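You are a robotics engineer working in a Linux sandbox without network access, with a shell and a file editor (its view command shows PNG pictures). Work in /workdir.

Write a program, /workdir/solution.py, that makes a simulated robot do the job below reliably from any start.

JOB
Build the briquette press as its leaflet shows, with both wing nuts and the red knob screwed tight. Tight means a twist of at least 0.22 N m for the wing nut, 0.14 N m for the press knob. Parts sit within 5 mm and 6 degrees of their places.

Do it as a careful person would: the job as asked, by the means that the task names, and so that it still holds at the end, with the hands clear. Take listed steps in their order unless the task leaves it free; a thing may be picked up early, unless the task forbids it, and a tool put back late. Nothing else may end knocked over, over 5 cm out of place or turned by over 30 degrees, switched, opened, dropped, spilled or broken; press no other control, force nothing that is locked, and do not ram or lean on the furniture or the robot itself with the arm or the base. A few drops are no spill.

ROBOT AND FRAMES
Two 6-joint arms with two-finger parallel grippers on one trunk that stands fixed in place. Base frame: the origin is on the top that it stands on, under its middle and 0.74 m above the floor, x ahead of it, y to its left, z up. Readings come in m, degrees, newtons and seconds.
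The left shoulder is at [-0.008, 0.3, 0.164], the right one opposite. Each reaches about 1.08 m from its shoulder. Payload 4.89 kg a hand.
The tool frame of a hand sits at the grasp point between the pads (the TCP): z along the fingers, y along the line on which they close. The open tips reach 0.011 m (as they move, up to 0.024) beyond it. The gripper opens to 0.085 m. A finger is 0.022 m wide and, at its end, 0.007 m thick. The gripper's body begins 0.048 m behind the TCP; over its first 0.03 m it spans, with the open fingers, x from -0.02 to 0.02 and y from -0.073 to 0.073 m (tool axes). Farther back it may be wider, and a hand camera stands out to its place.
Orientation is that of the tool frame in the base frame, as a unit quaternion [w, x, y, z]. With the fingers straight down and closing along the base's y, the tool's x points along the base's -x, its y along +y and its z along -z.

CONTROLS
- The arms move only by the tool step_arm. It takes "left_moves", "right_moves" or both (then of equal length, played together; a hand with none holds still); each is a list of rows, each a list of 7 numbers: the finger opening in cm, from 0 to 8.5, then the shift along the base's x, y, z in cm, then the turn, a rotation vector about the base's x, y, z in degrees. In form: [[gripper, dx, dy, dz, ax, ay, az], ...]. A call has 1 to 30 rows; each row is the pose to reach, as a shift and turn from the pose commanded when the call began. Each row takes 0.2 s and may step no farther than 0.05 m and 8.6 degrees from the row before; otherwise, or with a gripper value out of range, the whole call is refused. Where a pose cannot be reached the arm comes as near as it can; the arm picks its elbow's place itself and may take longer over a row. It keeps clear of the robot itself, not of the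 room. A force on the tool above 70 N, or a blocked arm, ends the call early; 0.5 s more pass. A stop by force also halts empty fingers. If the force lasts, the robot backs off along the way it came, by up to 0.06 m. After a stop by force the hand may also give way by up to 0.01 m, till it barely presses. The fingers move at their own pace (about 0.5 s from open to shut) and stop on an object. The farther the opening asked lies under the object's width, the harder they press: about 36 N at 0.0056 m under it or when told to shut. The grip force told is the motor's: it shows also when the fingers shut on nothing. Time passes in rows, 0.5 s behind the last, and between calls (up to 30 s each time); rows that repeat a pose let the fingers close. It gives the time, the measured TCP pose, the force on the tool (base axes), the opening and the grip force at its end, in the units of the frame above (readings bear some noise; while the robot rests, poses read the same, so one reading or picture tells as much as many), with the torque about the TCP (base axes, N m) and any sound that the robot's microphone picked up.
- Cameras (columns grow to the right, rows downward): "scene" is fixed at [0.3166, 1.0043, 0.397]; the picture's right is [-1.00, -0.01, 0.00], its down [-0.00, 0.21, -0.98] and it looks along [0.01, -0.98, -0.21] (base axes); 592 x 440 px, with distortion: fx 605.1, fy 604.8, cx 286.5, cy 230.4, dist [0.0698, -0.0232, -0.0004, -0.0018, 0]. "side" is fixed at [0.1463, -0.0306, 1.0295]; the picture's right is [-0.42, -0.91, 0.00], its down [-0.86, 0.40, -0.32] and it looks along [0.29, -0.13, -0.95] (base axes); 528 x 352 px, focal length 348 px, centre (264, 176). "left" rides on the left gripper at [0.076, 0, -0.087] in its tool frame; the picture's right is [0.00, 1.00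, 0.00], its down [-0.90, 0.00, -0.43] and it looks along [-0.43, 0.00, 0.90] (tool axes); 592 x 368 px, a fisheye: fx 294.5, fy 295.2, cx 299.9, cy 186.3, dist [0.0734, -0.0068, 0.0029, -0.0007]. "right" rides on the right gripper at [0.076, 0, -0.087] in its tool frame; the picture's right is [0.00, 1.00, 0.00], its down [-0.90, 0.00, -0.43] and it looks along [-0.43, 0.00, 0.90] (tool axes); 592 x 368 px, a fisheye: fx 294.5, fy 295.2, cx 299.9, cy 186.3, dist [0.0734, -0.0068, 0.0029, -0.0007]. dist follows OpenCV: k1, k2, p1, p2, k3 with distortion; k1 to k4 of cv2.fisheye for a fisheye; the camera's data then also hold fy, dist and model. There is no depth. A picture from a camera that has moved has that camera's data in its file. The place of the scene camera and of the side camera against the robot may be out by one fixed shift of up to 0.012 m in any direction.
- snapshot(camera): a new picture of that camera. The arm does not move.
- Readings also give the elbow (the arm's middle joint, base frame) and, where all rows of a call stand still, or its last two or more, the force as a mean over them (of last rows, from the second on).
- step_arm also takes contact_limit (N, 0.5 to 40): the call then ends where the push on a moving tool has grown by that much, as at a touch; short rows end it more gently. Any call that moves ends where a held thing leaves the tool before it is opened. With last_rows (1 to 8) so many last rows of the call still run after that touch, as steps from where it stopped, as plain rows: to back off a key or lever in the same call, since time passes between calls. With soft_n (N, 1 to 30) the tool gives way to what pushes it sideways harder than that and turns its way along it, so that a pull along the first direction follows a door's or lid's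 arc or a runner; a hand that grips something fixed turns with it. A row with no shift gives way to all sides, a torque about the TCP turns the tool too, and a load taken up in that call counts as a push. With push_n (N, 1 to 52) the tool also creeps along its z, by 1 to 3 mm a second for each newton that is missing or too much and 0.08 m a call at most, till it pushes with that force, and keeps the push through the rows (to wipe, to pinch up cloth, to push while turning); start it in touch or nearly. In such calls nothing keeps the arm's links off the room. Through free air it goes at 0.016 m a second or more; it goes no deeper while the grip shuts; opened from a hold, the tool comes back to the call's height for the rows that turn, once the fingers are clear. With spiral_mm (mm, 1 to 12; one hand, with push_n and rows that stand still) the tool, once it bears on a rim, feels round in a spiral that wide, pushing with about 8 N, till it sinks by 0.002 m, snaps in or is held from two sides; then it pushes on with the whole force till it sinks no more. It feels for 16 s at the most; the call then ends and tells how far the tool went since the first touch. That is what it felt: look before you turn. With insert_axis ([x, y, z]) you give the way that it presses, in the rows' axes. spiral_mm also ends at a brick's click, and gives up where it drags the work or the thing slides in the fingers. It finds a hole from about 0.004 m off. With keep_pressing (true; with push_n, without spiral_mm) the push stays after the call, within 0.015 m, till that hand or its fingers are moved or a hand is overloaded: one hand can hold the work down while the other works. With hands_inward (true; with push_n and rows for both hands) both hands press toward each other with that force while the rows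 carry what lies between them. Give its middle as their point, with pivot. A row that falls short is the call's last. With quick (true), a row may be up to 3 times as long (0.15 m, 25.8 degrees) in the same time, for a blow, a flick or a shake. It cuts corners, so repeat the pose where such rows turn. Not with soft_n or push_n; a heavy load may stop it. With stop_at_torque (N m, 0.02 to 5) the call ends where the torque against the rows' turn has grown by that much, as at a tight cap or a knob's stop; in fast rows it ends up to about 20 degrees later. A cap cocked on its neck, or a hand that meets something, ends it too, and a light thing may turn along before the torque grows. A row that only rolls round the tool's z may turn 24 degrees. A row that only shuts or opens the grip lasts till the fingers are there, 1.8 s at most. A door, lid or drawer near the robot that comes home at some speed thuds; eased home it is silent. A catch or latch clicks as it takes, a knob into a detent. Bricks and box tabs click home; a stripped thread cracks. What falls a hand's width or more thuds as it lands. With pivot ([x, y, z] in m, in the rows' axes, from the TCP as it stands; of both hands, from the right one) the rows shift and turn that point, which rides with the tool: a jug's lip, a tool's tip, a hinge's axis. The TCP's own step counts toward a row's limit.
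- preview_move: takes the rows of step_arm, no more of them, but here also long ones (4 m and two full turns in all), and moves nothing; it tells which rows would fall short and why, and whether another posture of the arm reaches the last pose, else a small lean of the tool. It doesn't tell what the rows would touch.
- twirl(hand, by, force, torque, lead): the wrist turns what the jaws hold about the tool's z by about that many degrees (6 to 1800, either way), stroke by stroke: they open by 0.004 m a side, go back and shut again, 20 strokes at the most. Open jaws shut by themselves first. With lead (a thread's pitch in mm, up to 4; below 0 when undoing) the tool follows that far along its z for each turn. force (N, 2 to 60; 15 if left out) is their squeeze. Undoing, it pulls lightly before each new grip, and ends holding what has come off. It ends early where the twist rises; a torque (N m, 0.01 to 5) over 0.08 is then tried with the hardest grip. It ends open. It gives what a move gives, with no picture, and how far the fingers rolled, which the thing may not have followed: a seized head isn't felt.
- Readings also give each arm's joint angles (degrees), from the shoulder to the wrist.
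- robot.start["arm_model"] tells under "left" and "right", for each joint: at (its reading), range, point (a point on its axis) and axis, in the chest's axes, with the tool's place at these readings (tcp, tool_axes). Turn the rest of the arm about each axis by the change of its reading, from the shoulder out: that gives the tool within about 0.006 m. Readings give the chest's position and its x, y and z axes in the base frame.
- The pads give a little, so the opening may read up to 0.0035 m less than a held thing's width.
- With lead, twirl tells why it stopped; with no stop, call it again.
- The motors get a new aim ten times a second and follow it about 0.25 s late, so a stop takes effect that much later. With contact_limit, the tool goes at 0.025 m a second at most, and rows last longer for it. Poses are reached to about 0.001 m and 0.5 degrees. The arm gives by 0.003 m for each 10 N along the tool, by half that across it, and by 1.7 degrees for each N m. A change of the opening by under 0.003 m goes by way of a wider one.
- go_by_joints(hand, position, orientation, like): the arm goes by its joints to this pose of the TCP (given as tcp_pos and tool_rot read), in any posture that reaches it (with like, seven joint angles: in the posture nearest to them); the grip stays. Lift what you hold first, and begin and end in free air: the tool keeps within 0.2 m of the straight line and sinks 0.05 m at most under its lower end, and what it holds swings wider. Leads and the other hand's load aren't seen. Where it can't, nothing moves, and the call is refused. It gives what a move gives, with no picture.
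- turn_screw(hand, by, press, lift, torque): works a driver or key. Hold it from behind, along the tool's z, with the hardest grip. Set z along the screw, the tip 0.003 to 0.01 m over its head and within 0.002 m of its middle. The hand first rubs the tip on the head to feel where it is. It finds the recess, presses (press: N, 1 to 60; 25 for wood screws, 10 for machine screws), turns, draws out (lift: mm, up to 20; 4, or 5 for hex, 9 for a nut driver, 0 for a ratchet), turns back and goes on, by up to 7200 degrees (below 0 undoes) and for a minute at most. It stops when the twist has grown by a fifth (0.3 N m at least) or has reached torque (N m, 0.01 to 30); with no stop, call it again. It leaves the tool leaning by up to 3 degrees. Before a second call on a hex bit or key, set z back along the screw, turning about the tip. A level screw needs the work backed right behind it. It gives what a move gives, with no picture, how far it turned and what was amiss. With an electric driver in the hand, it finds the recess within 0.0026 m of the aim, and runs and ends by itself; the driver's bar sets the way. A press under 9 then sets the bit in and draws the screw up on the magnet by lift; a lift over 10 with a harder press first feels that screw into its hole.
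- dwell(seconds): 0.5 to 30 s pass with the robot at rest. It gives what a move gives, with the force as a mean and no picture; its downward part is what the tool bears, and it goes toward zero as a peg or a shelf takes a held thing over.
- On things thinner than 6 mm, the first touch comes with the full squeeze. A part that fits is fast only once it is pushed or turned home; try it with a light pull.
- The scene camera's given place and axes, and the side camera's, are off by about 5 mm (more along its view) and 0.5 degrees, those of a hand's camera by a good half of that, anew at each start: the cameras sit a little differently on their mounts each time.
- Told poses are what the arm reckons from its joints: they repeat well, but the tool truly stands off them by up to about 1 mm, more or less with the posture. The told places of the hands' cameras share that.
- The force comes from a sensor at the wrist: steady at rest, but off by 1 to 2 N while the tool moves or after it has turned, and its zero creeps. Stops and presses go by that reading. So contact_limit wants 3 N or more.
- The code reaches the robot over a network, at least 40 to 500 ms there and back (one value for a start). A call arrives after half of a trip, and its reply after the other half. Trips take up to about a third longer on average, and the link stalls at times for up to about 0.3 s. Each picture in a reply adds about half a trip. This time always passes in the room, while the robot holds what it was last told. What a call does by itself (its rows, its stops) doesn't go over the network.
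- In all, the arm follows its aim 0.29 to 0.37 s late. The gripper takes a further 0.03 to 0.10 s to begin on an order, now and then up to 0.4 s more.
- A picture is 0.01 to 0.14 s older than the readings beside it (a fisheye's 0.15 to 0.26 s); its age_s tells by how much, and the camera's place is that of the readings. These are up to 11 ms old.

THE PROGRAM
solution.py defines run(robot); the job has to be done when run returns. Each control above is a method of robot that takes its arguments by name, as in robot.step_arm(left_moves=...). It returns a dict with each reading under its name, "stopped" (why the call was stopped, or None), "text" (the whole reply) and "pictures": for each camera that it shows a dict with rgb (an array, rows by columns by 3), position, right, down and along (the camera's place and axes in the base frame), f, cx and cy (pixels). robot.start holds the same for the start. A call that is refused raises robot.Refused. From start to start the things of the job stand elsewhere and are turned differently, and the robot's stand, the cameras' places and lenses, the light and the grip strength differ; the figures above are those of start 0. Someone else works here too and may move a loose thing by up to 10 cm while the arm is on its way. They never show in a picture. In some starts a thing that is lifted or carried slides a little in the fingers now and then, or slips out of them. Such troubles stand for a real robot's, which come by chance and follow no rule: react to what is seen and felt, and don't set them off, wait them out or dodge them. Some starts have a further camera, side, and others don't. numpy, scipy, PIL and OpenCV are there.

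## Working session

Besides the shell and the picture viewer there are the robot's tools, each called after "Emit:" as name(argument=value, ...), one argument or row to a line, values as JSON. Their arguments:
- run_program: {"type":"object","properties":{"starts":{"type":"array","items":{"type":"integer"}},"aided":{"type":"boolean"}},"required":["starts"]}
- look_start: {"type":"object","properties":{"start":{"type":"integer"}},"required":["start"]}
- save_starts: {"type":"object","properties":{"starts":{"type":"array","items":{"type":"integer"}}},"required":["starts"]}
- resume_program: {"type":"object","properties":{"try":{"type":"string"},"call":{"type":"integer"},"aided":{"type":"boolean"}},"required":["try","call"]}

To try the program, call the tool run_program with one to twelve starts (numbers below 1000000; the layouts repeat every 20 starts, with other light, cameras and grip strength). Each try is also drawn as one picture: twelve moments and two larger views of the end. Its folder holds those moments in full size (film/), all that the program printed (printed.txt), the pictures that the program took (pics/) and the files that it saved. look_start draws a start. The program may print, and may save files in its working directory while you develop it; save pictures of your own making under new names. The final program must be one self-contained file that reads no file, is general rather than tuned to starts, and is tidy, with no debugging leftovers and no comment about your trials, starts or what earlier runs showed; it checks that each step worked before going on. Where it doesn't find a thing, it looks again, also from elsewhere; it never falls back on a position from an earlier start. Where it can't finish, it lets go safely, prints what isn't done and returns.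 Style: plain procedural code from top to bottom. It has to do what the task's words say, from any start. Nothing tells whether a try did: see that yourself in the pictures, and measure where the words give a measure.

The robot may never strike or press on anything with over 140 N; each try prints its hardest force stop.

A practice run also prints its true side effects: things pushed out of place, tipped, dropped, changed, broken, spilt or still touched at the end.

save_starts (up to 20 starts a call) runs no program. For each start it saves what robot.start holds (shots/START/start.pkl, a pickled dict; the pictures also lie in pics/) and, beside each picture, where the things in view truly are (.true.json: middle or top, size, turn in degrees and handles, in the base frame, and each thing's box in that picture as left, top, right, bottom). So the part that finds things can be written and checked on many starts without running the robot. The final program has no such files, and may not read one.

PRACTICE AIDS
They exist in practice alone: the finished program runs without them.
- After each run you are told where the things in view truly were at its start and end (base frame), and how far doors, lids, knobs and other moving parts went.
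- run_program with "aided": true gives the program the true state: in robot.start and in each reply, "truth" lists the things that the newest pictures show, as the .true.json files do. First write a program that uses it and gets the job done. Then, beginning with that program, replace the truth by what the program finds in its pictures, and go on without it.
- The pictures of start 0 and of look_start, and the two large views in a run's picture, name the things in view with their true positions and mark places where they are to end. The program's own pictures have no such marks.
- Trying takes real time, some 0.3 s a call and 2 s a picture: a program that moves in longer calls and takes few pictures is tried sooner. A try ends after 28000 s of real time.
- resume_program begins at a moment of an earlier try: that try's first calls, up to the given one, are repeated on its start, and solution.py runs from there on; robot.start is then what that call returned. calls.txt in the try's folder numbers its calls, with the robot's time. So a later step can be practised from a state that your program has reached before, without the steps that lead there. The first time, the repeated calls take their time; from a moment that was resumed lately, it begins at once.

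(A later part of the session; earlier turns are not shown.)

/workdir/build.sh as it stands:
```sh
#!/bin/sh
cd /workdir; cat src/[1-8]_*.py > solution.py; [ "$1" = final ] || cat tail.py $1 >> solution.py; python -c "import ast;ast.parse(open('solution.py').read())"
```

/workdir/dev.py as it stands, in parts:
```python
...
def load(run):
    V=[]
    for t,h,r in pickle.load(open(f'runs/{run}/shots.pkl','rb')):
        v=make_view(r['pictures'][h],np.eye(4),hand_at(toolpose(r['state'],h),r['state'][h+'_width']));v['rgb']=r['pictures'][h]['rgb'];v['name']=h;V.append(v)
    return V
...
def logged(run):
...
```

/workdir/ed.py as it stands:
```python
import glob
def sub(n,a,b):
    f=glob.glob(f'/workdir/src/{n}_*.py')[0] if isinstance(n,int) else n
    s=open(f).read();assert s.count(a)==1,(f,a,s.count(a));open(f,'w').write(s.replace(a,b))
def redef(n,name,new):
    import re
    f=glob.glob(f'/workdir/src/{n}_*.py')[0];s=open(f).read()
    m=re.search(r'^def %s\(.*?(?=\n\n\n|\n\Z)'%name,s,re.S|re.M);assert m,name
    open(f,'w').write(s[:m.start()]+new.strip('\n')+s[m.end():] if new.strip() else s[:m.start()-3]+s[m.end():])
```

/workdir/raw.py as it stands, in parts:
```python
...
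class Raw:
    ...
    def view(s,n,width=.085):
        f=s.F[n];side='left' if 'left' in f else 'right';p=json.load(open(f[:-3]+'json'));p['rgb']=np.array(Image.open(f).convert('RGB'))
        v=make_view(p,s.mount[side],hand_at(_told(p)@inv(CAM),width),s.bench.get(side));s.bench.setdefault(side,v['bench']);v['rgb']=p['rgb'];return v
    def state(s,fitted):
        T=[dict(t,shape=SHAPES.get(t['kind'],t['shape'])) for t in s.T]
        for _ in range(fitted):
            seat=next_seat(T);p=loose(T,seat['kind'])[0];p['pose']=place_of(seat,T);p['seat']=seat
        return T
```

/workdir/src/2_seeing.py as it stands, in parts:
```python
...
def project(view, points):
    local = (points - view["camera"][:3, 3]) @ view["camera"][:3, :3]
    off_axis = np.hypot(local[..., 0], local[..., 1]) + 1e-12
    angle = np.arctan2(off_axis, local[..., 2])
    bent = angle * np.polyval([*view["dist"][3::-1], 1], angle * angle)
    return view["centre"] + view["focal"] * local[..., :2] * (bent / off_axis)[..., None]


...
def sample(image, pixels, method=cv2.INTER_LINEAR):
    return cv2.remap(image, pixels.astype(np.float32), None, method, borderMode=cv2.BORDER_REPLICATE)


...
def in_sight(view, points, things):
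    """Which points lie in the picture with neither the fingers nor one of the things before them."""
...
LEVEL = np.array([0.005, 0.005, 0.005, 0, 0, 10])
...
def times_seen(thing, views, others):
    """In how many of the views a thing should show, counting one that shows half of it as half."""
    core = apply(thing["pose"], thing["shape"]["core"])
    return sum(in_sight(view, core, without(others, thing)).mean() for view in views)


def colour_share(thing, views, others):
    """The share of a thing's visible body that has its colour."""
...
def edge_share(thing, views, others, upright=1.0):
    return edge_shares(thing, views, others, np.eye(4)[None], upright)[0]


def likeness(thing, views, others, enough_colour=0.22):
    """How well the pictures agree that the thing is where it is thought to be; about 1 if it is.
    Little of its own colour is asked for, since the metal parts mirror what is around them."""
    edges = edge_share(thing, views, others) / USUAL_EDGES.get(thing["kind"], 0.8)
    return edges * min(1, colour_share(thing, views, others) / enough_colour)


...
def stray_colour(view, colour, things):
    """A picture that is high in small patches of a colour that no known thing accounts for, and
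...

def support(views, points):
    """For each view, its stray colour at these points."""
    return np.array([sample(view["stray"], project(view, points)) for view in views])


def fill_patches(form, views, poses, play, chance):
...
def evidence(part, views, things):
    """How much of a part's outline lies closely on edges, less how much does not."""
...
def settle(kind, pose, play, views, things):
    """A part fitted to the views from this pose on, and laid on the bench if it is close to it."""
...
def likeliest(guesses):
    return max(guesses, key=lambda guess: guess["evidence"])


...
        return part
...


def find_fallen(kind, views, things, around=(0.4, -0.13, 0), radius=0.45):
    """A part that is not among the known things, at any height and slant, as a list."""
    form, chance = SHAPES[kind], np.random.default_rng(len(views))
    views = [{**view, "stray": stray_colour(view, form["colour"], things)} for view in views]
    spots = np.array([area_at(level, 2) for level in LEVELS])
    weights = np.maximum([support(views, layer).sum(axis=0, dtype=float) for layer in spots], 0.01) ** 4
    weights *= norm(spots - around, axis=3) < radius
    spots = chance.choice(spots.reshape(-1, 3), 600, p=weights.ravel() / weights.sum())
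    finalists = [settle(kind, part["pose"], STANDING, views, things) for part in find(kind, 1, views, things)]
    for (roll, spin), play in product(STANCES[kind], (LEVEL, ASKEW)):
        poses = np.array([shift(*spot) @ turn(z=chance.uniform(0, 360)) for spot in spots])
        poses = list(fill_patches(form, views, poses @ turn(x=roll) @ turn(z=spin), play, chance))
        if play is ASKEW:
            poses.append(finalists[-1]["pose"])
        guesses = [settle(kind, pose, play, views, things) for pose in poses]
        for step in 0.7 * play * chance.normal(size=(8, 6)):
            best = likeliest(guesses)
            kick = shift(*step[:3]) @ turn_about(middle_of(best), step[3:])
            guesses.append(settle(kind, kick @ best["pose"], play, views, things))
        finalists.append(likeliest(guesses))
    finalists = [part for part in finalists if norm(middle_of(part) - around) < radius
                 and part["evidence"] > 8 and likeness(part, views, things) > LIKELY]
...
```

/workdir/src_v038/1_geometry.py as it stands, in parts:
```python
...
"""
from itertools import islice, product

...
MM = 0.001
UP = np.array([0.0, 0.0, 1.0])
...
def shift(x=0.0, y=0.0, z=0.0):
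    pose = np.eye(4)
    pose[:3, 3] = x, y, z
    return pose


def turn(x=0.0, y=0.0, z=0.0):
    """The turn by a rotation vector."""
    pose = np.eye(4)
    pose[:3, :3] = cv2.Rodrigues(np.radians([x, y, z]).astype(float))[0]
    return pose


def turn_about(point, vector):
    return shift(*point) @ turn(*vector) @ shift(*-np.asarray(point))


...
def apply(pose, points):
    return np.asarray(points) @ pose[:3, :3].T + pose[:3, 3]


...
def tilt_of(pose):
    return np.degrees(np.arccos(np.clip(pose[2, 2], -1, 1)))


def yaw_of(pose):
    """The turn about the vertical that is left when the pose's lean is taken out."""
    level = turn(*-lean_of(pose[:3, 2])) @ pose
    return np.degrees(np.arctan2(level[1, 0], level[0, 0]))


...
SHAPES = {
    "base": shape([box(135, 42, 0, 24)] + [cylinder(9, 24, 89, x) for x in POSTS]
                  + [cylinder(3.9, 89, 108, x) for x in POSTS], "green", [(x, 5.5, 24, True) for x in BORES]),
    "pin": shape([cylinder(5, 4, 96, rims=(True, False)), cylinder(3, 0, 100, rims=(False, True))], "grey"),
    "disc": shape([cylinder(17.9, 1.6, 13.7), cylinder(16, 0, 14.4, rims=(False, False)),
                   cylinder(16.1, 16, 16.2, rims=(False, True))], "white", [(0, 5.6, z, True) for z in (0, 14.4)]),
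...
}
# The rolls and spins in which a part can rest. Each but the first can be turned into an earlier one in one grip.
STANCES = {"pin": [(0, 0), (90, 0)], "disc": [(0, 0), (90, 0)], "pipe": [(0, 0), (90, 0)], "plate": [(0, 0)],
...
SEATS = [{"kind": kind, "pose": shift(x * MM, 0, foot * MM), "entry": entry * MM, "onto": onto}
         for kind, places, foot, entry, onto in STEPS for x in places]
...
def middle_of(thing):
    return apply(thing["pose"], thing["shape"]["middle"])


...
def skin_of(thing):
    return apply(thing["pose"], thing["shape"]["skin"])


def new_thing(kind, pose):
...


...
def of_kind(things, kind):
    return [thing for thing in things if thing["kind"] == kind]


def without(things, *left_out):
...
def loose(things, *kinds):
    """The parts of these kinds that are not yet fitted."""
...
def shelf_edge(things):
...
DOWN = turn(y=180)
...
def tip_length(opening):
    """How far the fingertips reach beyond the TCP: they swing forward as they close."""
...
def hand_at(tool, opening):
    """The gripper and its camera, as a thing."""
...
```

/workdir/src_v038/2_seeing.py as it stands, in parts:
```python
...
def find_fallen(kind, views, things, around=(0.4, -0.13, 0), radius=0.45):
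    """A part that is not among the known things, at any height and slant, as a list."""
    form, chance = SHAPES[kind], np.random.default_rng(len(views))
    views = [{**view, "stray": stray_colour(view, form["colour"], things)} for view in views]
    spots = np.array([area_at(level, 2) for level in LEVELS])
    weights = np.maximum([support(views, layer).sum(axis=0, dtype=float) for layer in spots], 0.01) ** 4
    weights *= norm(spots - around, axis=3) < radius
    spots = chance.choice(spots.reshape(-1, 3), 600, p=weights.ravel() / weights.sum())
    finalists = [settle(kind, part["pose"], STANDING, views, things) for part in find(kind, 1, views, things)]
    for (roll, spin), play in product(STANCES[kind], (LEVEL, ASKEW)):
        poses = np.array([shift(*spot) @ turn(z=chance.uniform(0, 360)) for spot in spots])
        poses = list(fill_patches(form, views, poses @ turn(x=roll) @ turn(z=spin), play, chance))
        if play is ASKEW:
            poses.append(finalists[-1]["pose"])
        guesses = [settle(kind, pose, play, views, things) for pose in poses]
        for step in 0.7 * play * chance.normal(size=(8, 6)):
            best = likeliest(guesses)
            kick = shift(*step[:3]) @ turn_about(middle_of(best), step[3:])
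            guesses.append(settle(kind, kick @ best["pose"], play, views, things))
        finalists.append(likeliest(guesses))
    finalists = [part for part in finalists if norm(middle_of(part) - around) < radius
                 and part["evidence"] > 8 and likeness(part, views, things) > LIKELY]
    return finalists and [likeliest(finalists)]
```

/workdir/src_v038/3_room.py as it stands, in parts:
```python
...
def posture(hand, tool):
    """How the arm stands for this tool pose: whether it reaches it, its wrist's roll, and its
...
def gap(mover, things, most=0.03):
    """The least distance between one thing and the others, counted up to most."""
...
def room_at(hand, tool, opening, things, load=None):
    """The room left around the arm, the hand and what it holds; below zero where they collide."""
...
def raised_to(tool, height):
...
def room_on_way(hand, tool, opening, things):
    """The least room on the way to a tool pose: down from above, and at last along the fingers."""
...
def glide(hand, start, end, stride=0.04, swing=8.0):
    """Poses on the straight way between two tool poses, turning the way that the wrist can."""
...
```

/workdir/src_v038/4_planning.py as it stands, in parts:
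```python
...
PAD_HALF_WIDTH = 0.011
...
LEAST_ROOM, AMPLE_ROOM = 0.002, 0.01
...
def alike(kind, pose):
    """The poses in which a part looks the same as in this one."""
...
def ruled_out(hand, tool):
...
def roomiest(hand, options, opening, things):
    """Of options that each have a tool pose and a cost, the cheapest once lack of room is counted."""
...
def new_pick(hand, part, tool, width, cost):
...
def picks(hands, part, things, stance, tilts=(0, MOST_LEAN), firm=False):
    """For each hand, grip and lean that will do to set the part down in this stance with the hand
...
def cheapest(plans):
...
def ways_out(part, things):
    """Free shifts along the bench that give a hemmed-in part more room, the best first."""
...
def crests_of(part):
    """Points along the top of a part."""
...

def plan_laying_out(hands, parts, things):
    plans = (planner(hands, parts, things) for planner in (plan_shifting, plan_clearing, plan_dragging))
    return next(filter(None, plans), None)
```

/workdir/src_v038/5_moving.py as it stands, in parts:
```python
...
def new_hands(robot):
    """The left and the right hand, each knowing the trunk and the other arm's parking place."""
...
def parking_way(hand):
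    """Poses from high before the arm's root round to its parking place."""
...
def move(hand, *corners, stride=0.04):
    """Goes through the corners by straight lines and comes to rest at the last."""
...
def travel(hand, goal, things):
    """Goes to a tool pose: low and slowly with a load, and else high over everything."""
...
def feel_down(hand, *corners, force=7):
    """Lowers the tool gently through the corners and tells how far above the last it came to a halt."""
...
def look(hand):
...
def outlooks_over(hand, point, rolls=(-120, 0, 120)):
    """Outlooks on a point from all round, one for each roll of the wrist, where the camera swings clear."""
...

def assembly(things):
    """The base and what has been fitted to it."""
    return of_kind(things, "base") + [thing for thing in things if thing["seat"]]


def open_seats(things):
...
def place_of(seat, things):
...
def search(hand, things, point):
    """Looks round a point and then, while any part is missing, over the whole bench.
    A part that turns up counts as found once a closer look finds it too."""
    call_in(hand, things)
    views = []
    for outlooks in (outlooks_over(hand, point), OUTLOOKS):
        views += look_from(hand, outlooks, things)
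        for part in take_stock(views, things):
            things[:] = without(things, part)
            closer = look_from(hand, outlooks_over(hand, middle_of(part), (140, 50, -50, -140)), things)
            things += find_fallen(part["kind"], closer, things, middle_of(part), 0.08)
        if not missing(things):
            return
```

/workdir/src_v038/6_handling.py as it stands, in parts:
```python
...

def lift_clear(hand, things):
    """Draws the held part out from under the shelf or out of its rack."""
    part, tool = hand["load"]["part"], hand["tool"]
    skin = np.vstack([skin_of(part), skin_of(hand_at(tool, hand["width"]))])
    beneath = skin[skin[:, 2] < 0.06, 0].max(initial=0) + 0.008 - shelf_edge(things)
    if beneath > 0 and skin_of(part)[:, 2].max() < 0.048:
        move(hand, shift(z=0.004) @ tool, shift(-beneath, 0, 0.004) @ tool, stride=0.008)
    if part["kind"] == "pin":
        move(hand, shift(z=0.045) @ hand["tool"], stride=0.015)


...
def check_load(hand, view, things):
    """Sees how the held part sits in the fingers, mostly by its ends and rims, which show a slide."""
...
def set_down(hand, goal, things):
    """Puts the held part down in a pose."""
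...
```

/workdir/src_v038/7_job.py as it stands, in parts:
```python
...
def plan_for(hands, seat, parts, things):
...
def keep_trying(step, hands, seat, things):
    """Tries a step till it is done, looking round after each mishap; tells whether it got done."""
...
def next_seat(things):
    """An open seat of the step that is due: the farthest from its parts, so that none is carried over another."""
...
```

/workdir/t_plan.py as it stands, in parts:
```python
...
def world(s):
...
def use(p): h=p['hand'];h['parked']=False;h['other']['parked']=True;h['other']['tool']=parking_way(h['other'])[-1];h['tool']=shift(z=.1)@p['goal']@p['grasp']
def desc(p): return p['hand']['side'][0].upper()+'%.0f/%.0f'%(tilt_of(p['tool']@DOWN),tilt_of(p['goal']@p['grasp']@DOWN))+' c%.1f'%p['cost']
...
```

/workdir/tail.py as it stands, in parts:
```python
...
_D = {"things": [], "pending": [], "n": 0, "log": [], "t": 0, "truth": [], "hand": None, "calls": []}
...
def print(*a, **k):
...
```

```bash
cd /workdir; python - <<'E'
from ed import *
sub(2,'''def find_fallen(''','''def right_way_round(part, views):
    """The outline of a lying plunger hardly tells its ends apart; the colour of its peg does."""
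    if part["kind"] != "plunger" or abs(part["pose"][2, 2]) > 0.8:
        return part
    peg = np.linspace(0.104 * UP, 0.109 * UP, 4)[None]
    poses = [part["pose"] @ turn_about(0.05 * UP, [flip, 0, 0]) for flip in (0, 180)]
    return {**part, "pose": max(poses, key=lambda pose: support(views, apply(pose, peg)).sum())}


def find_fallen(''')
sub(2,"return finalists and [likeliest(finalists)]","return finalists and [right_way_round(likeliest(finalists), views)]")
E
cat > t_flip3.py <<'E'
from dev import *
for run,p,T,V in pickle.load(open('v/flips.pkl','rb')):
    V=[{**v,'stray':stray_colour(v,'beech',T)} for v in V];peg = np.linspace(0.104 * UP, 0.109 * UP, 4)[None]
    P=[p['pose']@turn_about([0,0,.05],[f,0,0]) for f in (0,180)]
    print(run,[support(V,apply(x,peg)).mean().round(2) for x in P],[np.allclose(right_way_round({**p,'pose':x},V)['pose'],P[0]) for x in P])
E
python t_flip3.py
cat > t_gap.py <<'E'
from t_plan import *
for s in range(20):
    if s==15:continue
    W=world(s);b=of_kind(W,'bar')[0];e=shelf_edge(W);B=of_kind(W,'base')[0]
    print(s,'edge %.0f bar %.0f y %.0f yaw %.0f base %.0f y %.0f'%(e*1000,(b['pose'][0,3]-e)*1000,b['pose'][1,3]*1000,yaw_of(b['pose'])%180-90,(B['pose'][0,3]-e)*1000,B['pose'][1,3]*1000),end=' | ')
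E
python t_gap.py; grep -h "MOVED\|did not close" runs/0{2[89],36}_*/log.txt | head -20
```

```text
038_start2011 [np.float32(0.79), np.float32(-0.62)] [True, True]
038_start2016 [np.float32(0.77), np.float32(-0.89)] [True, True]
038_start2016 [np.float32(0.79), np.float32(-0.77)] [True, True]
021_start53 [np.float32(0.78), np.float32(-0.65)] [True, True]
0 edge 544 bar -22 y -70 yaw -10 base -140 y -131 | 1 edge 547 bar -26 y -132 yaw -5 base -160 y -133 | 2 edge 545 bar -34 y -177 yaw 11 base -175 y -110 | 3 edge 547 bar -32 y -170 yaw -19 base -168 y -155 | 4 edge 546 bar -41 y -67 yaw -3 base -162 y -163 | 5 edge 544 bar -44 y -229 yaw 15 base -165 y -155 | 6 edge 547 bar -24 y -159 yaw 3 base -143 y -129 | 7 edge 547 bar -31 y -89 yaw 9 base -174 y -110 | 8 edge 548 bar -29 y -199 yaw -4 base -151 y -152 | 9 edge 547 bar -49 y -147 yaw -8 base -170 y -121 | 10 edge 545 bar -42 y -230 yaw -2 base -159 y -162 | 11 edge 546 bar -52 y -141 yaw 17 base -189 y -143 | 12 edge 547 bar -34 y -225 yaw 14 base -151 y -111 | 13 edge 548 bar -41 y -124 yaw 11 base -154 y -136 | 14 edge 546 bar -32 y -130 yaw 7 base -147 y -112 | 16 edge 546 bar -16 y -173 yaw 2 base -153 y -113 | 17 edge 547 bar -42 y -138 yaw -1 base -148 y -130 | 18 edge 547 bar -46 y -155 yaw -14 base -169 y -154 | 19 edge 545 bar -48 y -106 yaw 9 base -165 y -132 | [222 462] SAY Trouble with a nut: the fingers did not close on it.
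[98 203] SAY Trouble with a disc: the fingers did not close on it.
[84 159] SAY Trouble with a disc: the fingers did not close on it.
[98 193] SAY Trouble with a disc: the fingers did not close on it.
[302 540] SAY Trouble with a nut: the fingers did not close on it.
[137 270]   MOVED [('pipe', array([350.6, 153.2,  37.5]))]
```

```bash
cd /workdir; cat > t_moved.py <<'E'
import glob,re,numpy as np
for f in sorted(glob.glob('runs/0[23]*/log.txt')):
    Ls=open(f).read().split('\n')
    if 'INJECT' in ''.join(Ls):continue
    for i,l in enumerate(Ls):
        m=re.search(r'Trouble with a (\w+): (the fingers did not close|a part is not)',l)
        if m:
            b=[x for x in Ls[:i] if 'PICK' in x or 'MOVED' in x][-1];a=[x for x in Ls[i:] if 'fallen' in x and ' 4 cpu' in x and 'tilt' in x][:1]
            if a:
                num=lambda s:np.array([float(x) for x in re.findall(r'-?\d+\.\d*',s[s.index(']')+1:])[:2]])
                d=num(a[0])-num(b);print(f[5:-8],a[0].split()[3],d.round(),round(np.linalg.norm(d)),end=' | ')
            break
E
python t_moved.py; echo; cat > t_under.py <<'E'
from raw import *
R=Raw('038_start2017');T=R.state(9);T=without(T,*loose(T,'bar'));e=shelf_edge(T);print(e)
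b=new_thing('bar',shift(.574,-.178,0)@turn(z=90));O=[]
for n in (209,219,232,234):
    v=R.view(n);print(n,v['camera'][:3,3],times_seen(b,[v],T),colour_share(b,[v],T),edge_share(b,[v],T),evidence(b,[v],T))
    core=apply(b['pose'],b['shape']['core']);core=core[in_sight(v,core,T)]
    if len(core):print(np.percentile(sample(v['tones'],project(v,core[None]))[0],[10,50,90],axis=0).T.round(2).tolist())
E
python t_under.py
```

```text
022_start10 pipe [-58.   0.] 58 | 022_start13 nut [83. 18.] 85 | 022_start15 disc [-75. -16.] 77 | 022_start5 nut [ 56. -50.] 75 | 022_start8 disc [-71. -59.] 92 | 023_start35 disc [-9. 77.] 78 | 023_start38 disc [-65. -21.] 68 | 028_start61 nut [28. 51.] 58 | 028_start63 disc [-17. -67.] 69 | 028_start70 pipe [48. 52.] 71 | 028_start72 pipe [-90.  38.] 98 | 029_start60 disc [19. 55.] 58 | 029_start67 disc [ 28. -62.] 68 | 029_start78 nut [-10.  82.] 83 | 036_start1021 pipe [-88. -34.] 94 | 036_start1102 pipe [-72.  17.] 74 | 
0.545
209 [ 0.39 -0.17  0.34] 0.38650306748466257 0.7643979 0.6441102392239827 23.838343590341488
[[-0.2, -0.13, -0.07], [0.14, 0.35, 0.5], [-1.37, -1.11, -0.85]]
219 [ 0.39 -0.37  0.33] 0.38650306748466257 0.7225131 0.6276112990761051 12.542442511261848
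[[-0.2, -0.13, -0.06], [0.2, 0.41, 0.53], [-1.68, -1.32, -1.03]]
232 [0.36 0.11 0.34] 0.36400817995910023 0.76666665 0.6795400209615913 13.67485664252388
[[-0.19, -0.14, -0.06], [0.19, 0.36, 0.52], [-1.33, -1.1, -0.97]]
234 [ 0.35 -0.13  0.35] 0.49693251533742333 0.9183673 0.6696254727652244 15.620361239906682
[[-0.21, -0.15, -0.11], [0.14, 0.32, 0.45], [-1.36, -1.19, -1.03]]
```

```bash
cd /workdir; python - <<'E'
from ed import *
redef(2,'support','''
def support(views, points):
    """For each view, its stray colour at these points; none where the shelf hides them."""
    return np.array([sample(view["stray"], project(view, points)) * ~behind_shelf(view, points) for view in views])
''')
sub(2,'''def support(''','''def behind_shelf(view, points):
    eye, points = view["camera"][:3, 3] - view["lip"], points - view["lip"]
    return (points[..., 2] < 0) & (points[..., 0] * eye[2] > points[..., 2] * eye[0])


def support(''')
sub(2,'''    views = [{**view, "stray": stray_colour(view, form["colour"], things)} for view in views]
''','''    lip = [shelf_edge(things), 0, SHELF_UNDERSIDE]
    views = [{**view, "lip": lip, "stray": stray_colour(view, form["colour"], things)} for view in views]
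''')
sub(1,'''# The rolls and spins''','''SHELF_UNDERSIDE = SHAPES["shelf"]["skin"][:, 2].min()
# The rolls and spins''')
E
cat > t_under.py <<'E'
from raw import *
R=Raw('038_start2017');T=R.state(9);T=without(T,*loose(T,'bar'))
for ns in ((207,209,211),(207,209,211,215,217,219,221,223,226,228,230,232,234),(209,219,232,234)):
    V=[R.view(n) for n in ns];t0=time.process_time()
    print(len(ns),[((middle_of(p)*1000).round(),round(yaw_of(p['pose'])),round(tilt_of(p['pose'])),round(p['evidence']),likeness(p,V,T).round(2)) for p in find_fallen('bar',V,T)],time.process_time()-t0)
    p=settle('bar',shift(.574,-.178,0)@turn(z=90),LEVEL,V,T);print('  true',(middle_of(p)*1000).round(),p['evidence'],likeness(p,V,T))
E
python t_under.py
```

```text
3 [(array([ 568., -174.,   16.]), 92, 163, 60, np.float64(1.14))] 12.417810908
  true [ 574. -177.   16.] 34.00471834500042 0.8559830413831423
13 [(array([ 573., -177.,   15.]), -90, 0, 252, np.float64(0.83))] 50.635762094
  true [ 573. -177.   16.] 251.54410483345552 0.8312277602207538
4 [(array([ 573., -177.,   15.]), 90, 0, 117, np.float64(0.9))] 17.745202020999997
  true [ 573. -177.   16.] 117.30659533245162 0.9008273368048965
```

```bash
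cd /workdir; python - <<'E'
from ed import *
sub(5,'''def assembly(things):''','''def close_outlooks(hand, point, things):
    """Outlooks on a point from four sides or, if it is under the shelf, at a slant from before it."""
    if point[0] < shelf_edge(things):
        return outlooks_over(hand, point, (140, 50, -50, -140))
    places = np.clip(point[1], -0.2, -0.05) + np.linspace(-0.14, 0.14, 4)
    return [(0.42, y, 0.25, np.clip(200 * (point[1] - y), -30, 30), -30) for y in places]


def assembly(things):''')
sub(5,"outlooks_over(hand, middle_of(part), (140, 50, -50, -140)), things)\n            things +=","close_outlooks(hand, middle_of(part), things), things)\n            things +=")
sub(4,'''def plan_laying_out(hands, parts, things):
    plans = (planner(hands, parts, things) for planner in (plan_shifting, plan_clearing, plan_dragging))
''','''def fingertips_at(point, heading, lean, roll):
    """The tool's pose with the shut fingertips just above the bench and their foremost edge over a point."""
    height = 2 * MM + 2 * PAD_HALF_WIDTH * np.sin(np.radians(lean))
    return (shift(*point[:2], height) @ turn(z=heading) @ turn(y=-lean)
            @ shift(-PAD_HALF_WIDTH, 0, tip_length(0)) @ turn(z=roll) @ DOWN)


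def has_room_along(hand, corners, things):
    """Whether the shut hand can come down to the first corner, pass through the others and rise again."""
    return (all(room_at(hand, tool, 0, things) > LEAST_ROOM and not ruled_out(hand, tool) for tool in corners[1:])
            and all(room_on_way(hand, tool, 0, things) > LEAST_ROOM and not ruled_out(hand, tool)
                    for tool in (corners[0], corners[-1]))
            and all(room_at(hand, tool, 0, things) > LEAST_ROOM
                    for start, end in zip(corners, corners[1:]) for tool in glide(hand, start, end, 0.01)))


def plan_pushing(hands, parts, things):
    """A way to swing an end of the bar out from under the shelf: the shut fingertips go in beside
    that end and push against it, along the bar and outwards, while the hand straightens up."""
    for bar, outward, depth in product(of_kind(parts, "bar"), (0.06, 0.04), (0.014, 0.008)):
        others = without(things, bar)
        for pose in sorted(alike("bar", bar["pose"]), key=lambda pose: pose[0, 0]):
            side, skin = np.sign(pose[1, 0]), skin_of(bar)
            corner = skin[(skin @ (3 * pose[:3, 0] - [1, 0, 0])).argmax()]
            way = outward * np.array([-1, -1.7 * side, 0])
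            stages = [shift(*share * way) @ turn_about(corner, 700 * outward * share * side * UP) @ bar["pose"]
                      for share in (0, 0.3, 0.6, 1)]
            gaps = [gap({**bar, "pose": stage}, others, LEAST_ROOM) for stage in stages]
            if min(gaps) < gaps[0] or corner[0] < shelf_edge(things) - 0.04:
                continue
            beside = corner + [depth, 0.016 * side, 0]
            for lean, heading, rise, roll, hand in product((30, 40, 47, 54), (20, 35, 50), (15, 30, 0), (0, 180), hands):
                corners = [fingertips_at(point, -heading * side, slant, roll) for point, slant in
                           ((beside + way * [1, 0, 0], lean - rise), (beside, lean), (beside + way, lean - rise))]
                if has_room_along(hand, corners, others) and gap(hand_at(corners[1], 0), [bar]) > LEAST_ROOM:
                    return {**new_pick(hand, bar, corners[0], 0, 0), "corners": corners, "goal": stages[-1],
                            "grasp": inv(stages[-1]) @ corners[-1]}
    return None


def plan_laying_out(hands, parts, things):
    plans = (planner(hands, parts, things) for planner in (plan_shifting, plan_clearing, plan_dragging, plan_pushing))
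''')
E
cat > t_push.py <<'E'
from t_plan import *
def state(s,fitted=9):
    W=world(s)
    for _ in range(fitted):
        seat=next_seat(W);p=loose(W,seat['kind'])[0];p['pose']=place_of(seat,W);p['seat']=seat
    return W
def slide(part,point,way):
    c=inv(part['pose'])@[*point,1]
    for _ in range(40):
        r=(part['pose']@c)[:2]-part['pose'][:2,3];k=.047**2;v=way[:2]/40
        w=(r[0]*v[1]-r[1]*v[0])/(k+r@r);u=v-w*np.array([-r[1],r[0]])
        part['pose']=shift(*u)@turn_about(part['pose'][:3,3],np.degrees(w)*UP)@part['pose']
def chain(W,steps=6):
    hand=new_hands(R);hand[0]['parked']=True;t0=time.process_time();e=shelf_edge(W);bar=loose(W,'bar')[0];seat=SEATS[-2]
    at=lambda:'(%.0f %.0f %.0f)'%((bar['pose'][0,3]-e)*1000,bar['pose'][1,3]*1000,yaw_of(bar['pose'])%180-90);o=[at()]
    for k in range(steps):
        p=plan_for(hand,seat,[bar],W+[new_thing(x["kind"],place_of(x,W)) for x in open_seats(W) if x["entry"]<seat["entry"]])
        if p and tilt_of(p['tool']@DOWN)<5:o.append('OK');break
        p=plan_laying_out(hand,[bar],W)
        if not p:o.append('STUCK');break
        part=p['part'];tip=lambda T:apply(T,[0,0,tip_length(0)])
        if p['width']:part['pose']=p['goal']
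        elif 'corners' in p:
            a,b=tip(p['corners'][1]),tip(p['corners'][2]);sk=skin_of(part);slide(part,sk[norm(sk-a,axis=1).argmin()],.9*(b-a))
        else:slide(part,tip(p['tool']),(p['goal']-part['pose'])[:3,3])
        use(p);o.append(f'{part["kind"] if part is not bar else "shift%.0f"%(p["width"]*1000) if p["width"] else "push%.0f"%tilt_of(p["corners"][1]@DOWN) if "corners" in p else "drag"} {desc(p).split()[0]}{at() if not p["width"] else ""}')
    else:o.append('LOOP')
    return 'cpu %.0f '%(time.process_time()-t0)+'|'.join(o)
def case(seed):
    r=np.random.default_rng(seed);s=seed%20;W=state(s if s!=15 else 17);bar=loose(W,'bar')[0];P=bar['pose']
    while True:
        a=r.uniform(-1.57,1.57);bar['pose']=shift(*r.uniform(.055,.1)*np.array([np.cos(a),np.sin(a)]))@P
        if gap(bar,without(W,bar))>.004:return W
if __name__=='__main__':
    for seed in eval(sys.argv[1]):print(seed,chain(case(seed)),flush=True)
E
(timeout 560 python t_push.py 'range(0,10)' > v/p0.txt 2>&1 &  timeout 560 python t_push.py 'range(10,20)' > v/p1.txt 2>&1; wait); cat v/p0.txt v/p1.txt
```

```text
0 cpu 423 (39 -42 -10)|STUCK
10 cpu 8 (-34 -166 -2)|shift8 R10/10|OK
11 cpu 7 (-22 -212 17)|shift8 R20/20|OK
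12 cpu 334 (35 -294 14)|push40 R10/10(32 -330 65)|shift36 R30/30|OK
13 cpu 9 (-4 -69 11)|shift8 R40/40|OK
```

```bash
cd /workdir; cat > t_push2.py <<'E'
from t_push import *
import dev,collections
for seed in eval(sys.argv[1]):
    W=case(seed);hand=new_hands(R);hand[0]['parked']=True;bar=loose(W,'bar');o=[]
    for f in eval(sys.argv[2]):
        t0=time.process_time();p=f(hand,bar,W);o.append(f'{f.__name__} {bool(p)} {time.process_time()-t0:.0f}s')
    print(seed,((bar[0]['pose'][:2,3]-[shelf_edge(W),0])*1000).round(),round(yaw_of(bar[0]['pose'])%180-90),*o,flush=True)
E
(timeout 300 python t_push2.py '[0,12]' '[plan_shifting,plan_clearing,plan_pushing]' > v/p0.txt 2>&1 &  timeout 300 python t_push2.py 'range(1,10)' '[plan_pushing]' > v/p1.txt 2>&1; wait); cat v/p0.txt v/p1.txt
```

```text
0 [ 39. -42.] -10 plan_shifting False 3s plan_clearing False 0s plan_pushing False 5s
12 [  35. -294.] 14 plan_shifting False 2s plan_clearing False 0s plan_pushing True 0s
1 [  72. -128.] -5 plan_pushing False 4s
2 [  16. -223.] 11 plan_pushing True 0s
3 [  16. -104.] -19 plan_pushing True 0s
4 [ 27. -43.] -3 plan_pushing False 5s
5 [   8. -154.] 15 plan_pushing True 0s
6 [  46. -151.] 3 plan_pushing False 5s
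7 [ 58. -53.] 9 plan_pushing False 5s
8 [  56. -250.] -4 plan_pushing False 5s
9 [  36. -118.] -8 plan_pushing False 4s
```

```bash
cd /workdir; cat > t_reach.py <<'E'
from t_push import *
W=state(17);e=shelf_edge(W);S=of_kind(W,'shelf');hands=new_hands(R);A=S+assembly(W)
def why(tool,T):
    H=hand_at(tool,0);return min(gap(H,T),skin_of(H)[:,2].min()+.001)
for roll in (0,180):
  for lean in (30,40,47,54,60,66):
    o=[]
    for heading in (0,15,30,45,60):
        ds=np.arange(-.01,.08,.002)
        a=[d for d in ds if why(fingertips_at([e+d,-.13],-heading,lean,roll),S)>.002]
        b=[d for d in a if why(fingertips_at([e+d,-.13],-heading,lean,roll),A)>.002]
        r=''.join(h['side'][0] for h in hands if posture(h,fingertips_at([e+.02,-.13],-heading,lean,roll))['reaches'])+'/'+''.join(h['side'][0] for h in hands if posture(h,fingertips_at([e+.02,-.13],heading,lean,roll))['reaches'])
        o.append('%3.0f (%3.0f..) %-6s'%(max(a,default=-.099)*1000,min(b,default=.999)*1000,r))
    print(roll,lean,*o)
E
python t_reach.py
```

```text
0 30  10 (999..) lr/lr    8 (999..) lr/lr   -2 (999..) lr/lr  -99 (999..) lr/lr  -99 (999..) lr/lr 
0 40  16 (999..) lr/lr   14 (999..) lr/lr    4 (999..) lr/lr   -6 (999..) lr/lr  -99 (999..) lr/lr 
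0 47  22 (999..) lr/lr   18 (999..) lr/lr   10 (999..) lr/lr   -2 (999..) lr/lr  -99 (999..) lr/lr 
0 54 -99 (999..) lr/lr  -99 (999..) lr/lr  -99 (999..) lr/lr  -99 (999..) lr/lr  -99 (999..) lr/lr 
0 60 -99 (999..) lr/lr  -99 (999..) lr/lr  -99 (999..) lr/lr  -99 (999..) lr/lr  -99 (999..) lr/lr 
0 66 -99 (999..) lr/lr  -99 (999..) lr/lr  -99 (999..) lr/lr  -99 (999..) lr/lr  -99 (999..) lr/lr 
180 30  10 (-10..) lr/lr    8 (-10..) lr/l    -2 (-10..) r/lr   -99 (999..) r/lr   -99 (999..) lr/lr 
180 40  16 ( 16..) lr/lr   14 (  6..) lr/l     4 ( -6..) r/lr    -6 (-10..) r/lr   -99 (999..) lr/lr 
180 47  22 (999..) lr/lr   18 (999..) lr/l    10 (999..) r/lr    -2 ( -8..) r/lr   -99 (999..) lr/lr 
180 54  30 (999..) lr/lr   26 (999..) lr/l    16 (999..) r/lr     0 (  0..) r/lr   -99 (999..) lr/lr 
180 60  34 (999..) lr/lr   30 (999..) lr/l    20 (999..) r/lr     4 (  4..) r/lr   -99 (999..) lr/lr 
180 66  48 (999..) lr/lr   42 (999..) lr/l    26 (999..) r/lr     8 (  4..) r/lr   -99 (999..) lr/lr 
```

```bash
cd /workdir; python - <<'E'
from ed import *
redef(4,'fingertips_at','''
def poking_pose(point, side, heading, pitch):
    """A plunger that slants down towards the shelf, with its foot just above the bench on one side of a point."""
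    radius = SHAPES["plunger"]["solids"][0]["radius"]
    return (shift(*point[:2], 0.004 + radius * np.cos(np.radians(pitch))) @ turn(z=-side * heading)
            @ shift(y=side * radius) @ turn(z=-90) @ turn(x=90 - pitch))
''')
redef(4,'has_room_along','''
def has_room_along(pick, poses, things):
    """Whether the hand can take the part that it holds through these poses."""
    hand, corners = pick["hand"], [pose @ pick["grasp"] for pose in poses]
    between = (tool for start, end in zip(corners, corners[1:]) for tool in glide(hand, start, end, 0.01))
    return all(gap({**pick["part"], "pose": tool @ inv(pick["grasp"])}, things) > LEAST_ROOM
               and room_at(hand, tool, pick["width"], things) > LEAST_ROOM for tool in chain(corners, between))


def pokes(bar, things):
    """Poses that take a plunger down, in beside an end of the bar, along the bar and outwards, and up again."""
    skin, others = skin_of(bar), without(things, bar)
    ends = [(skin[(skin @ [-1, 3 * side, 0]).argmax()], side) for side in (1, -1)]
    for depth, (corner, side) in product((0.014, 0.007), sorted(ends, key=lambda end: end[0][0])):
        inside = corner + [depth, 0.008 * side, 0]
        outside = [min(inside[0] - 0.05, shelf_edge(things) - 0.03), *inside[1:]]
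        way = outside - inside - [0, 0.11 * side, 0]
        gaps = [gap({**bar, "pose": shift(*share * way) @ turn_about(corner, 40 * share * side * UP) @ bar["pose"]},
                    others, LEAST_ROOM) for share in np.linspace(0, 1, 4)]
        for pitch, heading, rise in product((25, 18, 12), (15, 30), (0, 12, 24)) if min(gaps) == gaps[0] else ():
            first, last = [poking_pose(point, side, heading, pitch + rise) for point in (outside, inside + way)]
            yield [shift(z=0.08) @ first, first, poking_pose(inside, side, heading, pitch), last, shift(z=0.08) @ last]
''')
redef(4,'plan_pushing','''
def plan_poking(hands, parts, things):
    """A way to swing an end of the bar out from under the shelf with a plunger, which is then put back."""
    for bar in of_kind(parts, "bar"):
        options = [pick for plunger in loose(things, "plunger")
                   for pick in picks(hands, plunger, things, turn(x=70), (0, 25), firm=True)]
        for poke, pick in product(pokes(bar, things), sorted(options, key=lambda option: option["cost"])):
            if has_room_along(pick, poke, without(things, bar, pick["part"])):
                return {**pick, "goal": pick["part"]["pose"], "poke": poke}
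    return None
''')
sub(4,'plan_dragging, plan_pushing)','plan_dragging, plan_poking)')
sub(1,'import islice, product','import chain, islice, product')
redef(4,'plan_dragging','''
def presses_on(hand, part, things):
    """The ways in which the shut fingertips have room to press on top of a part."""
    tools = [turn(z=yaw) @ turn(y=lean) @ shift(-PAD_HALF_WIDTH * np.sign(lean), 0, tip_length(0)) @ DOWN
             for yaw, lean in product(range(0, 360, 30), (0, 20, -20, 40, -40))]
    return [new_pick(hand, part, shift(*crest) @ tool, 0, 200 * norm((crest - middle_of(part))[:2]))
            for crest, tool in product(crests_of(part), tools)
            if crest[0] < shelf_edge(things) and room_at(hand, shift(*crest) @ tool, 0, things) > LEAST_ROOM]


def plan_dragging(hands, parts, things):
    """The best way to draw one of these parts towards free bench, with the shut fingertips pressed on top of it."""
    for part in parts:
        others = without(things, part)
        presses = [presses_on(hand, part, others) for hand in hands]
        for way in ways_out(part, things)[:6]:
            swept = [{**thing, "pose": shift(*-share * way) @ thing["pose"]}
                     for thing in others for share in np.linspace(0, 1, 4)]
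            plans = []
            for hand, options in zip(hands, presses):
                options = [option for option in options if posture(hand, shift(*way) @ option["tool"])["reaches"]
                           and not ruled_out(hand, shift(*way) @ option["tool"])]
                plans.append(roomiest(hand, options, 0, swept))
            plan = cheapest(plans)
            if plan:
                return {**plan, "grasp": inv(part["pose"]) @ plan["tool"], "goal": shift(*way) @ part["pose"]}
    return None
''')
sub('t_push.py','''        if p['width']:part['pose']=p['goal']
        elif 'corners' in p:
            a,b=tip(p['corners'][1]),tip(p['corners'][2]);sk=skin_of(part);slide(part,sk[norm(sk-a,axis=1).argmin()],.9*(b-a))
''','''        if 'poke' in p:
            a,b=p['poke'][2][:3,3],p['poke'][3][:3,3];sk=skin_of(bar);slide(bar,sk[norm(sk-a,axis=1).argmin()],.75*(b-a))
        elif p['width']:part['pose']=p['goal']
''')
sub('t_push.py','''{part["kind"] if part is not bar else "shift%.0f"%(p["width"]*1000) if p["width"] else "push%.0f"%tilt_of(p["corners"][1]@DOWN) if "corners" in p else "drag"} {desc(p).split()[0]}{at() if not p["width"] else ""}''','''{"poke" if "poke" in p else part["kind"] if part is not bar else "shift%.0f"%(p["width"]*1000) if p["width"] else "drag"} {desc(p).split()[0]}{at() if "poke" in p or not p["width"] else ""}''')
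E
sed -i 's/def chain(/def steps_of(/; s/chain(case/steps_of(case/' t_push.py; sed -i 's/\bchain(/steps_of(/' t_replay.py t_why.py
(timeout 570 python t_push.py 'range(0,10)' > v/p0.txt 2>&1 &  timeout 570 python t_push.py '[12,*range(14,24)]' > v/p1.txt 2>&1; wait); cat v/p0.txt v/p1.txt
```

```text
0 cpu 18 (39 -42 -10)|poke R50/50(47 21 -43)|STUCK
1 cpu 11 (72 -128 -5)|poke R60/60(70 -80 -51)|STUCK
2 cpu 45 (16 -223 11)|poke R50/50(25 -284 45)|drag R0/0(-53 -311 -86)|shift36 R10/10|OK
3 cpu 25 (16 -104 -19)|drag R0/0(-51 -190 -28)|shift8 R10/10|OK
4 cpu 22 (27 -43 -3)|poke R60/60(29 30 -30)|drag R0/0(-40 -67 -22)|shift8 R20/20|OK
5 cpu 20 (8 -154 15)|drag R0/0(-52 -106 29)|shift8 R10/10|OK
6 cpu 25 (46 -151 3)|poke R60/60(47 -217 38)|poke R50/50(53 -252 80)|shift36 R30/30|OK
7 cpu 9 (58 -53 9)|STUCK
8 cpu 11 (56 -250 -4)|STUCK
9 cpu 17 (36 -118 -8)|poke R50/50(43 -53 -39)|STUCK
12 cpu 22 (35 -294 14)|poke R50/50(45 -350 50)|STUCK
14 cpu 32 (4 -69 7)|drag R40/40(-13 -92 -1)|shift8 R30/30|OK
15 cpu 46 (34 -86 -1)|poke R60/60(34 -14 -31)|drag R40/40(15 -24 -43)|drag R0/0(-29 -48 -41)|shift8 R30/30|OK
16 cpu 67 (57 -158 2)|poke R60/60(54 -220 42)|poke R60/60(56 -250 86)|plunger R0/0|drag R0/0(-3 -243 -89)|shift36 R20/20|OK
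17 cpu 16 (29 -125 -1)|poke R50/50(30 -52 -29)|STUCK
18 cpu 31 (37 -182 -14)|poke R50/50(47 -125 -49)|drag R0/0(-47 -197 -39)|shift8 R10/10|OK
19 cpu 12 (46 -130 9)|poke R60/60(51 -191 44)|STUCK
20 cpu 19 (37 -118 -10)|poke R60/60(45 -56 -43)|poke R50/50(47 -25 -86)|shift36 R30/30|OK
21 cpu 21 (27 -68 -5)|poke R50/50(31 2 -34)|drag R0/0(-41 -92 -24)|shift8 R20/20|OK
22 cpu 19 (25 -203 11)|poke R60/60(33 -264 45)|drag R0/0(-64 -281 85)|shift36 R10/10|OK
23 cpu 30 (37 -122 -19)|poke R60/60(40 -68 -60)|drag R0/0(-47 -151 -58)|OK
```

```bash
cd /workdir; python - <<'E'
from ed import *
redef(6,'lift_clear','''
def poke(hand, poses, things):
    """Takes the held plunger gently through the poses of a poke; where it meets something firm, draws it out early."""
    travel(hand, poses[0] @ hand["load"]["grasp"], things)
    check_load(hand, look(hand), things)
    above, *stroke, risen = [pose @ hand["load"]["grasp"] for pose in poses]
    move(hand, above, stride=0.01)
    feel_down(hand, *stroke)
    short = shift(y=(hand["tool"] - stroke[-1])[1, 3])
    move(hand, raised_to(short @ stroke[-1], hand["tool"][2, 3]), short @ risen, stride=0.01)


def depth_under_shelf(hand, tool, things):
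    held = {**hand["load"]["part"], "pose": tool @ inv(hand["load"]["grasp"])}
    skin = np.vstack([skin_of(held), skin_of(hand_at(tool, hand["width"]))])
    return max(0, skin[skin[:, 2] < 0.06, 0].max(initial=0) + 0.008 - shelf_edge(things))


def lift_clear(hand, things):
    """Draws the held part out of its rack, or out from under the shelf with as little turning as there is room for."""
    part, grasp, start = hand["load"]["part"], hand["load"]["grasp"], shift(z=0.004) @ hand["tool"]
    if depth_under_shelf(hand, hand["tool"], things) and skin_of(part)[:, 2].max() < 0.048:
        ends = [turn_about(start[:3, 3], angle * UP) @ start for angle in sorted(range(-80, 81, 10), key=abs)]
        ends = [shift(-depth_under_shelf(hand, end, things)) @ end for end in ends]
        roomy = (end for end in ends if has_room_along({**hand["load"], "hand": hand}, [end @ inv(grasp)], things))
        move(hand, start, next(roomy, ends[0]), stride=0.008)
    if part["kind"] == "pin":
        move(hand, shift(z=0.045) @ hand["tool"], stride=0.015)
''')
sub(7,'''        lift_clear(hand, things)
        set_down(hand, plan["goal"], things)
    if gripped and stood:
        things.append(part)
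    else:
        search(hands[1], things, middle_of(part))
''','''        lift_clear(hand, things)
        if "poke" in plan:
            things[:] = without(things, *parts)
            poke(hand, plan["poke"], things)
        set_down(hand, plan["goal"], things)
    if gripped and stood:
        things.append(part)
    if "poke" in plan or not (gripped and stood):
        search(hands[1], things, middle_of(parts[0] if "poke" in plan else part))
''')
E
cat > mkresume.py <<'E'
# mkresume.py RUN fitted "python that edits T" > snippet: replaces the survey by a stored state
from raw import *
R=Raw(sys.argv[1]);T=R.state(int(sys.argv[2]));exec(sys.argv[3])
print('_T=',[(t['kind'],t['pose'].round(5).tolist(),next((i+1 for i,s in enumerate(SEATS) if s is t['seat']),0)) for t in T if t['kind']!='clutter'])
print('_C=',of_kind(T,'clutter')[0]['shape']['skin'].round(3).tolist())
print('_M=',{k:v.tolist() for k,v in R.mount.items()},';_B=',{k:v.tolist() for k,v in R.bench.items()})
print('''
def survey(hands):
    for h in hands: h["mount"]=np.array(_M[h["side"]]);h["bench"]=np.float32(_B[h["side"]]);h["parked"]=bool(norm((h["tool"]-parking_way(h)[-1])[:3,3])<.02)
    T=[dict(new_thing(k,np.array(p)),seat=SEATS[s-1] if s else None) for k,p,s in _T]
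    return T+[{"kind":"clutter","pose":np.eye(4),"seat":None,"shape":{"solids":[],"colour":None,"holes":(),"skin":np.array(_C),"middle":np.zeros(3),"reach":1}}]
def build_press(hands,things):
    _D["things"]=things
    print("ready",keep_trying(make_ready,hands,of_kind(SEATS,"bar")[0],things))
''')
E
python mkresume.py 038_start2017 9 "T=without(T,*loose(T,'bar'))" > res.py; ./build.sh res.py; sed -n 160,177p runs/038_start2017/calls.txt | tr '\n' ';'
```

```text
160 361.0 s step_arm;161 361.5 s snapshot;162 377.3 s preview_move;163 377.8 s preview_move;164 382.0 s step_arm;165 382.5 s snapshot;166 384.3 s step_arm;167 387.8 s step_arm;168 389.2 s step_arm;169 390.7 s step_arm;170 394.0 s step_arm;171 399.0 s step_arm;172 399.5 s snapshot;173 404.4 s step_arm;174 404.9 s snapshot;175 409.8 s step_arm;176 410.3 s snapshot;177 428.1 s step_arm;
```

Emit:
resume_program(
  try="038_start2017",
  call=170,
  aided=true,
)

```text
start 2017: the program ran to its end; ended at 854 s after 120 calls; force stops 0; side effects: none; picture: runs/039_start2017/film.png
truly, at the start (base frame, m): press base middle [0.398, -0.129, 0.054], turned -84.0 degrees; core pin middle [0.539, 0.095, 0.055], turned -109.0 degrees; ejector disc middle [0.26, 0.049, 0.008], turned -98.0 degrees; press pipe middle [0.312, 0.115, 0.038], turned -94.0 degrees; hollow plunger middle [0.494, -0.313, 0.056], turned -109.0 degrees; core pin middle [0.525, 0.054, 0.055], turned -109.0 degrees; ejector disc middle [0.2, 0.074, 0.008], turned -67.0 degrees; press pipe middle [0.421, 0.08, 0.038], turned -65.0 degrees; hollow plunger middle [0.396, -0.399, 0.056], turned -76.0 degrees; core pin middle [0.511, 0.012, 0.055], turned -109.0 degrees; ejector disc middle [0.325, 0.059, 0.008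], turned -90.0 degrees; press pipe middle [0.358, 0.186, 0.038], turned -93.0 degrees; hollow plunger middle [0.451, -0.457, 0.056], turned -95.0 degrees; guide plate middle [0.224, -0.12, 0.017], turned -120.0 degrees; press bar middle [0.505, -0.138, 0.016], turned -91.0 degrees; wing nut middle [0.18, -0.314, 0.013], turned -44.0 degrees
truly, at the end (base frame, m): press base middle [0.398, -0.129, 0.054], turned -84.0 degrees; core pin middle [0.391, -0.065, 0.054], turned -114.0 degrees; ejector disc middle [0.398, -0.129, 0.032], turned -131.0 degrees; press pipe middle [0.398, -0.129, 0.062], turned -128.0 degrees; hollow plunger middle [0.495, -0.313, 0.056], turned -71.0 degrees; core pin middle [0.398, -0.129, 0.054], turned -114.0 degrees; ejector disc middle [0.391, -0.065, 0.032], turned -101.0 degrees; press pipe middle [0.405, -0.192, 0.062], turned -58.0 degrees; hollow plunger middle [0.396, -0.399, 0.056], turned -76.0 degrees; core pin middle [0.404, -0.192, 0.054], turned -124.0 degrees; ejector disc middle [0.404, -0.192, 0.032], turned -120.0 degrees; press pipe middle [0.392, -0.065, 0.062], turned -116.0 degrees; hollow plunger middle [0.451, -0.457, 0.056], turned -95.0 degrees; guide plate middle [0.224, -0.12, 0.017], turned -120.0 degrees; press bar middle [0.59, -0.084, 0.016], turned -121.0 degrees; wing nut middle [0.18, -0.314, 0.013], turned -44.0 degrees
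Trouble with a bar: none is in sight.
Trouble with a bar: there is no room to grip it.
Trouble with a bar: there is no room to grip it.
ready False
Not fitted: plate, nut, nut, plunger, plunger, plunger, bar, knob
t 853.6 calls 120 cpu 209 MB 272
```

```bash
cd /workdir; cut -c1-170 runs/039_start2017/log.txt | grep -v "base True" | head -24; python -c "
from dev import *
L,C=logged('039_start2017');print(sorted(L))"
```

```text
[0 0] SAY Trouble with a bar: none is in sight.
[7 411]   fallen bar 3 cpu 10 [ 563. -173.   33.] tilt 87 e 64 lk 1.05 truth-est [ 10.6  -5.4 -16.9] tilt 0
[15 438]   fallen bar 4 cpu 16 [ 573. -177.   15.] tilt 0 e 158 lk 0.87 truth-est [ 0.8 -0.7  0.5] tilt 0
[17 438] PICK r plunger [ 494. -312.   56.] tilt 0 lean 50 cost 5.2 w 34 -> [ 494. -312.   56.] 0/50
[19 465]   seen 1.11 [ 0.2 -0.8  0.   0.   0.   0. ] truth-est [ 0.2 -0.   0. ] tilt 0
[21 472]   down -0.1  [-0.2, -0.2, -0.7]
[22 473] picked True w 34.4
[24 480]   in hand 1.12 [ 0.3  0.9  0.4 -0.  -0.2  0. ] truth-est [-0.2 -0.9 -0.7] tilt 53
[27 495]   down 0.8  [0.5, -0.1, -0.7]
[30 503]   in hand 0.98 [-1.6  0.3  0.4 -0.  -0.3  0. ] truth-est [ 0.5 -0.2  1. ] tilt 0
[32 508]   down 2.1 stop [0.1, -0.9, 1.4]
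[41 532]   fallen bar 3 cpu 13 [ 626. -209.   15.] tilt 0 e 29 lk 0.88 truth-est [-47.   85.4   0.5] tilt 0
[49 560]   fallen bar 4 cpu 20
[69 622]   fallen bar 13 cpu 56 [ 578. -123.   15.] tilt 0 e 270 lk 0.91 truth-est [ 0.7 -0.6  0.5] tilt 0
[77 665]   fallen bar 4 cpu 19 [ 578. -124.   15.] tilt 0 e 156 lk 0.92 truth-est [ 1.  -0.4  0.5] tilt 0
[79 665] PICK r plunger [ 494. -312.   56.] tilt 0 lean 50 cost 5.3 w 34 -> [ 494. -312.   56.] 0/50
[81 697]   seen 1.05 [ 0.1 -1.   0.   0.   0.  -0. ] truth-est [1.1 0.8 0. ] tilt 0
[83 704]   down -0.3  [0.1, 0.1, 0.4]
[84 706] picked True w 34.0
[86 714]   in hand 0.68 [-0.1  0.4 -0.7  0.  -0.5 -0. ] truth-est [-0.2  0.2 -0.8] tilt 40
[89 728]   down -0.1  [1.9, 0.0, -0.2]
[92 737]   in hand 1.08 [-3.1  0.9  2.9  0.   0.  -0. ] truth-est [ 0.4 -0.8  3.9] tilt 0
[94 741]   down -0.3  [0.2, 0.1, 0.0]
[103 765]   fallen bar 3 cpu 10 [590. -84.  16.] tilt 0 e 46 lk 0.96 truth-est [ 0.4 -0.2  0.5] tilt 0
[3, 5, 7, 9, 11, 13, 15, 19, 24, 30, 37, 39, 41, 43, 45, 47, 49, 51, 53, 55, 57, 59, 61, 63, 65, 67, 69, 71, 73, 75, 77, 81, 86, 92, 99, 101, 103, 105, 107, 109, 111, 114, 116, 118]
```

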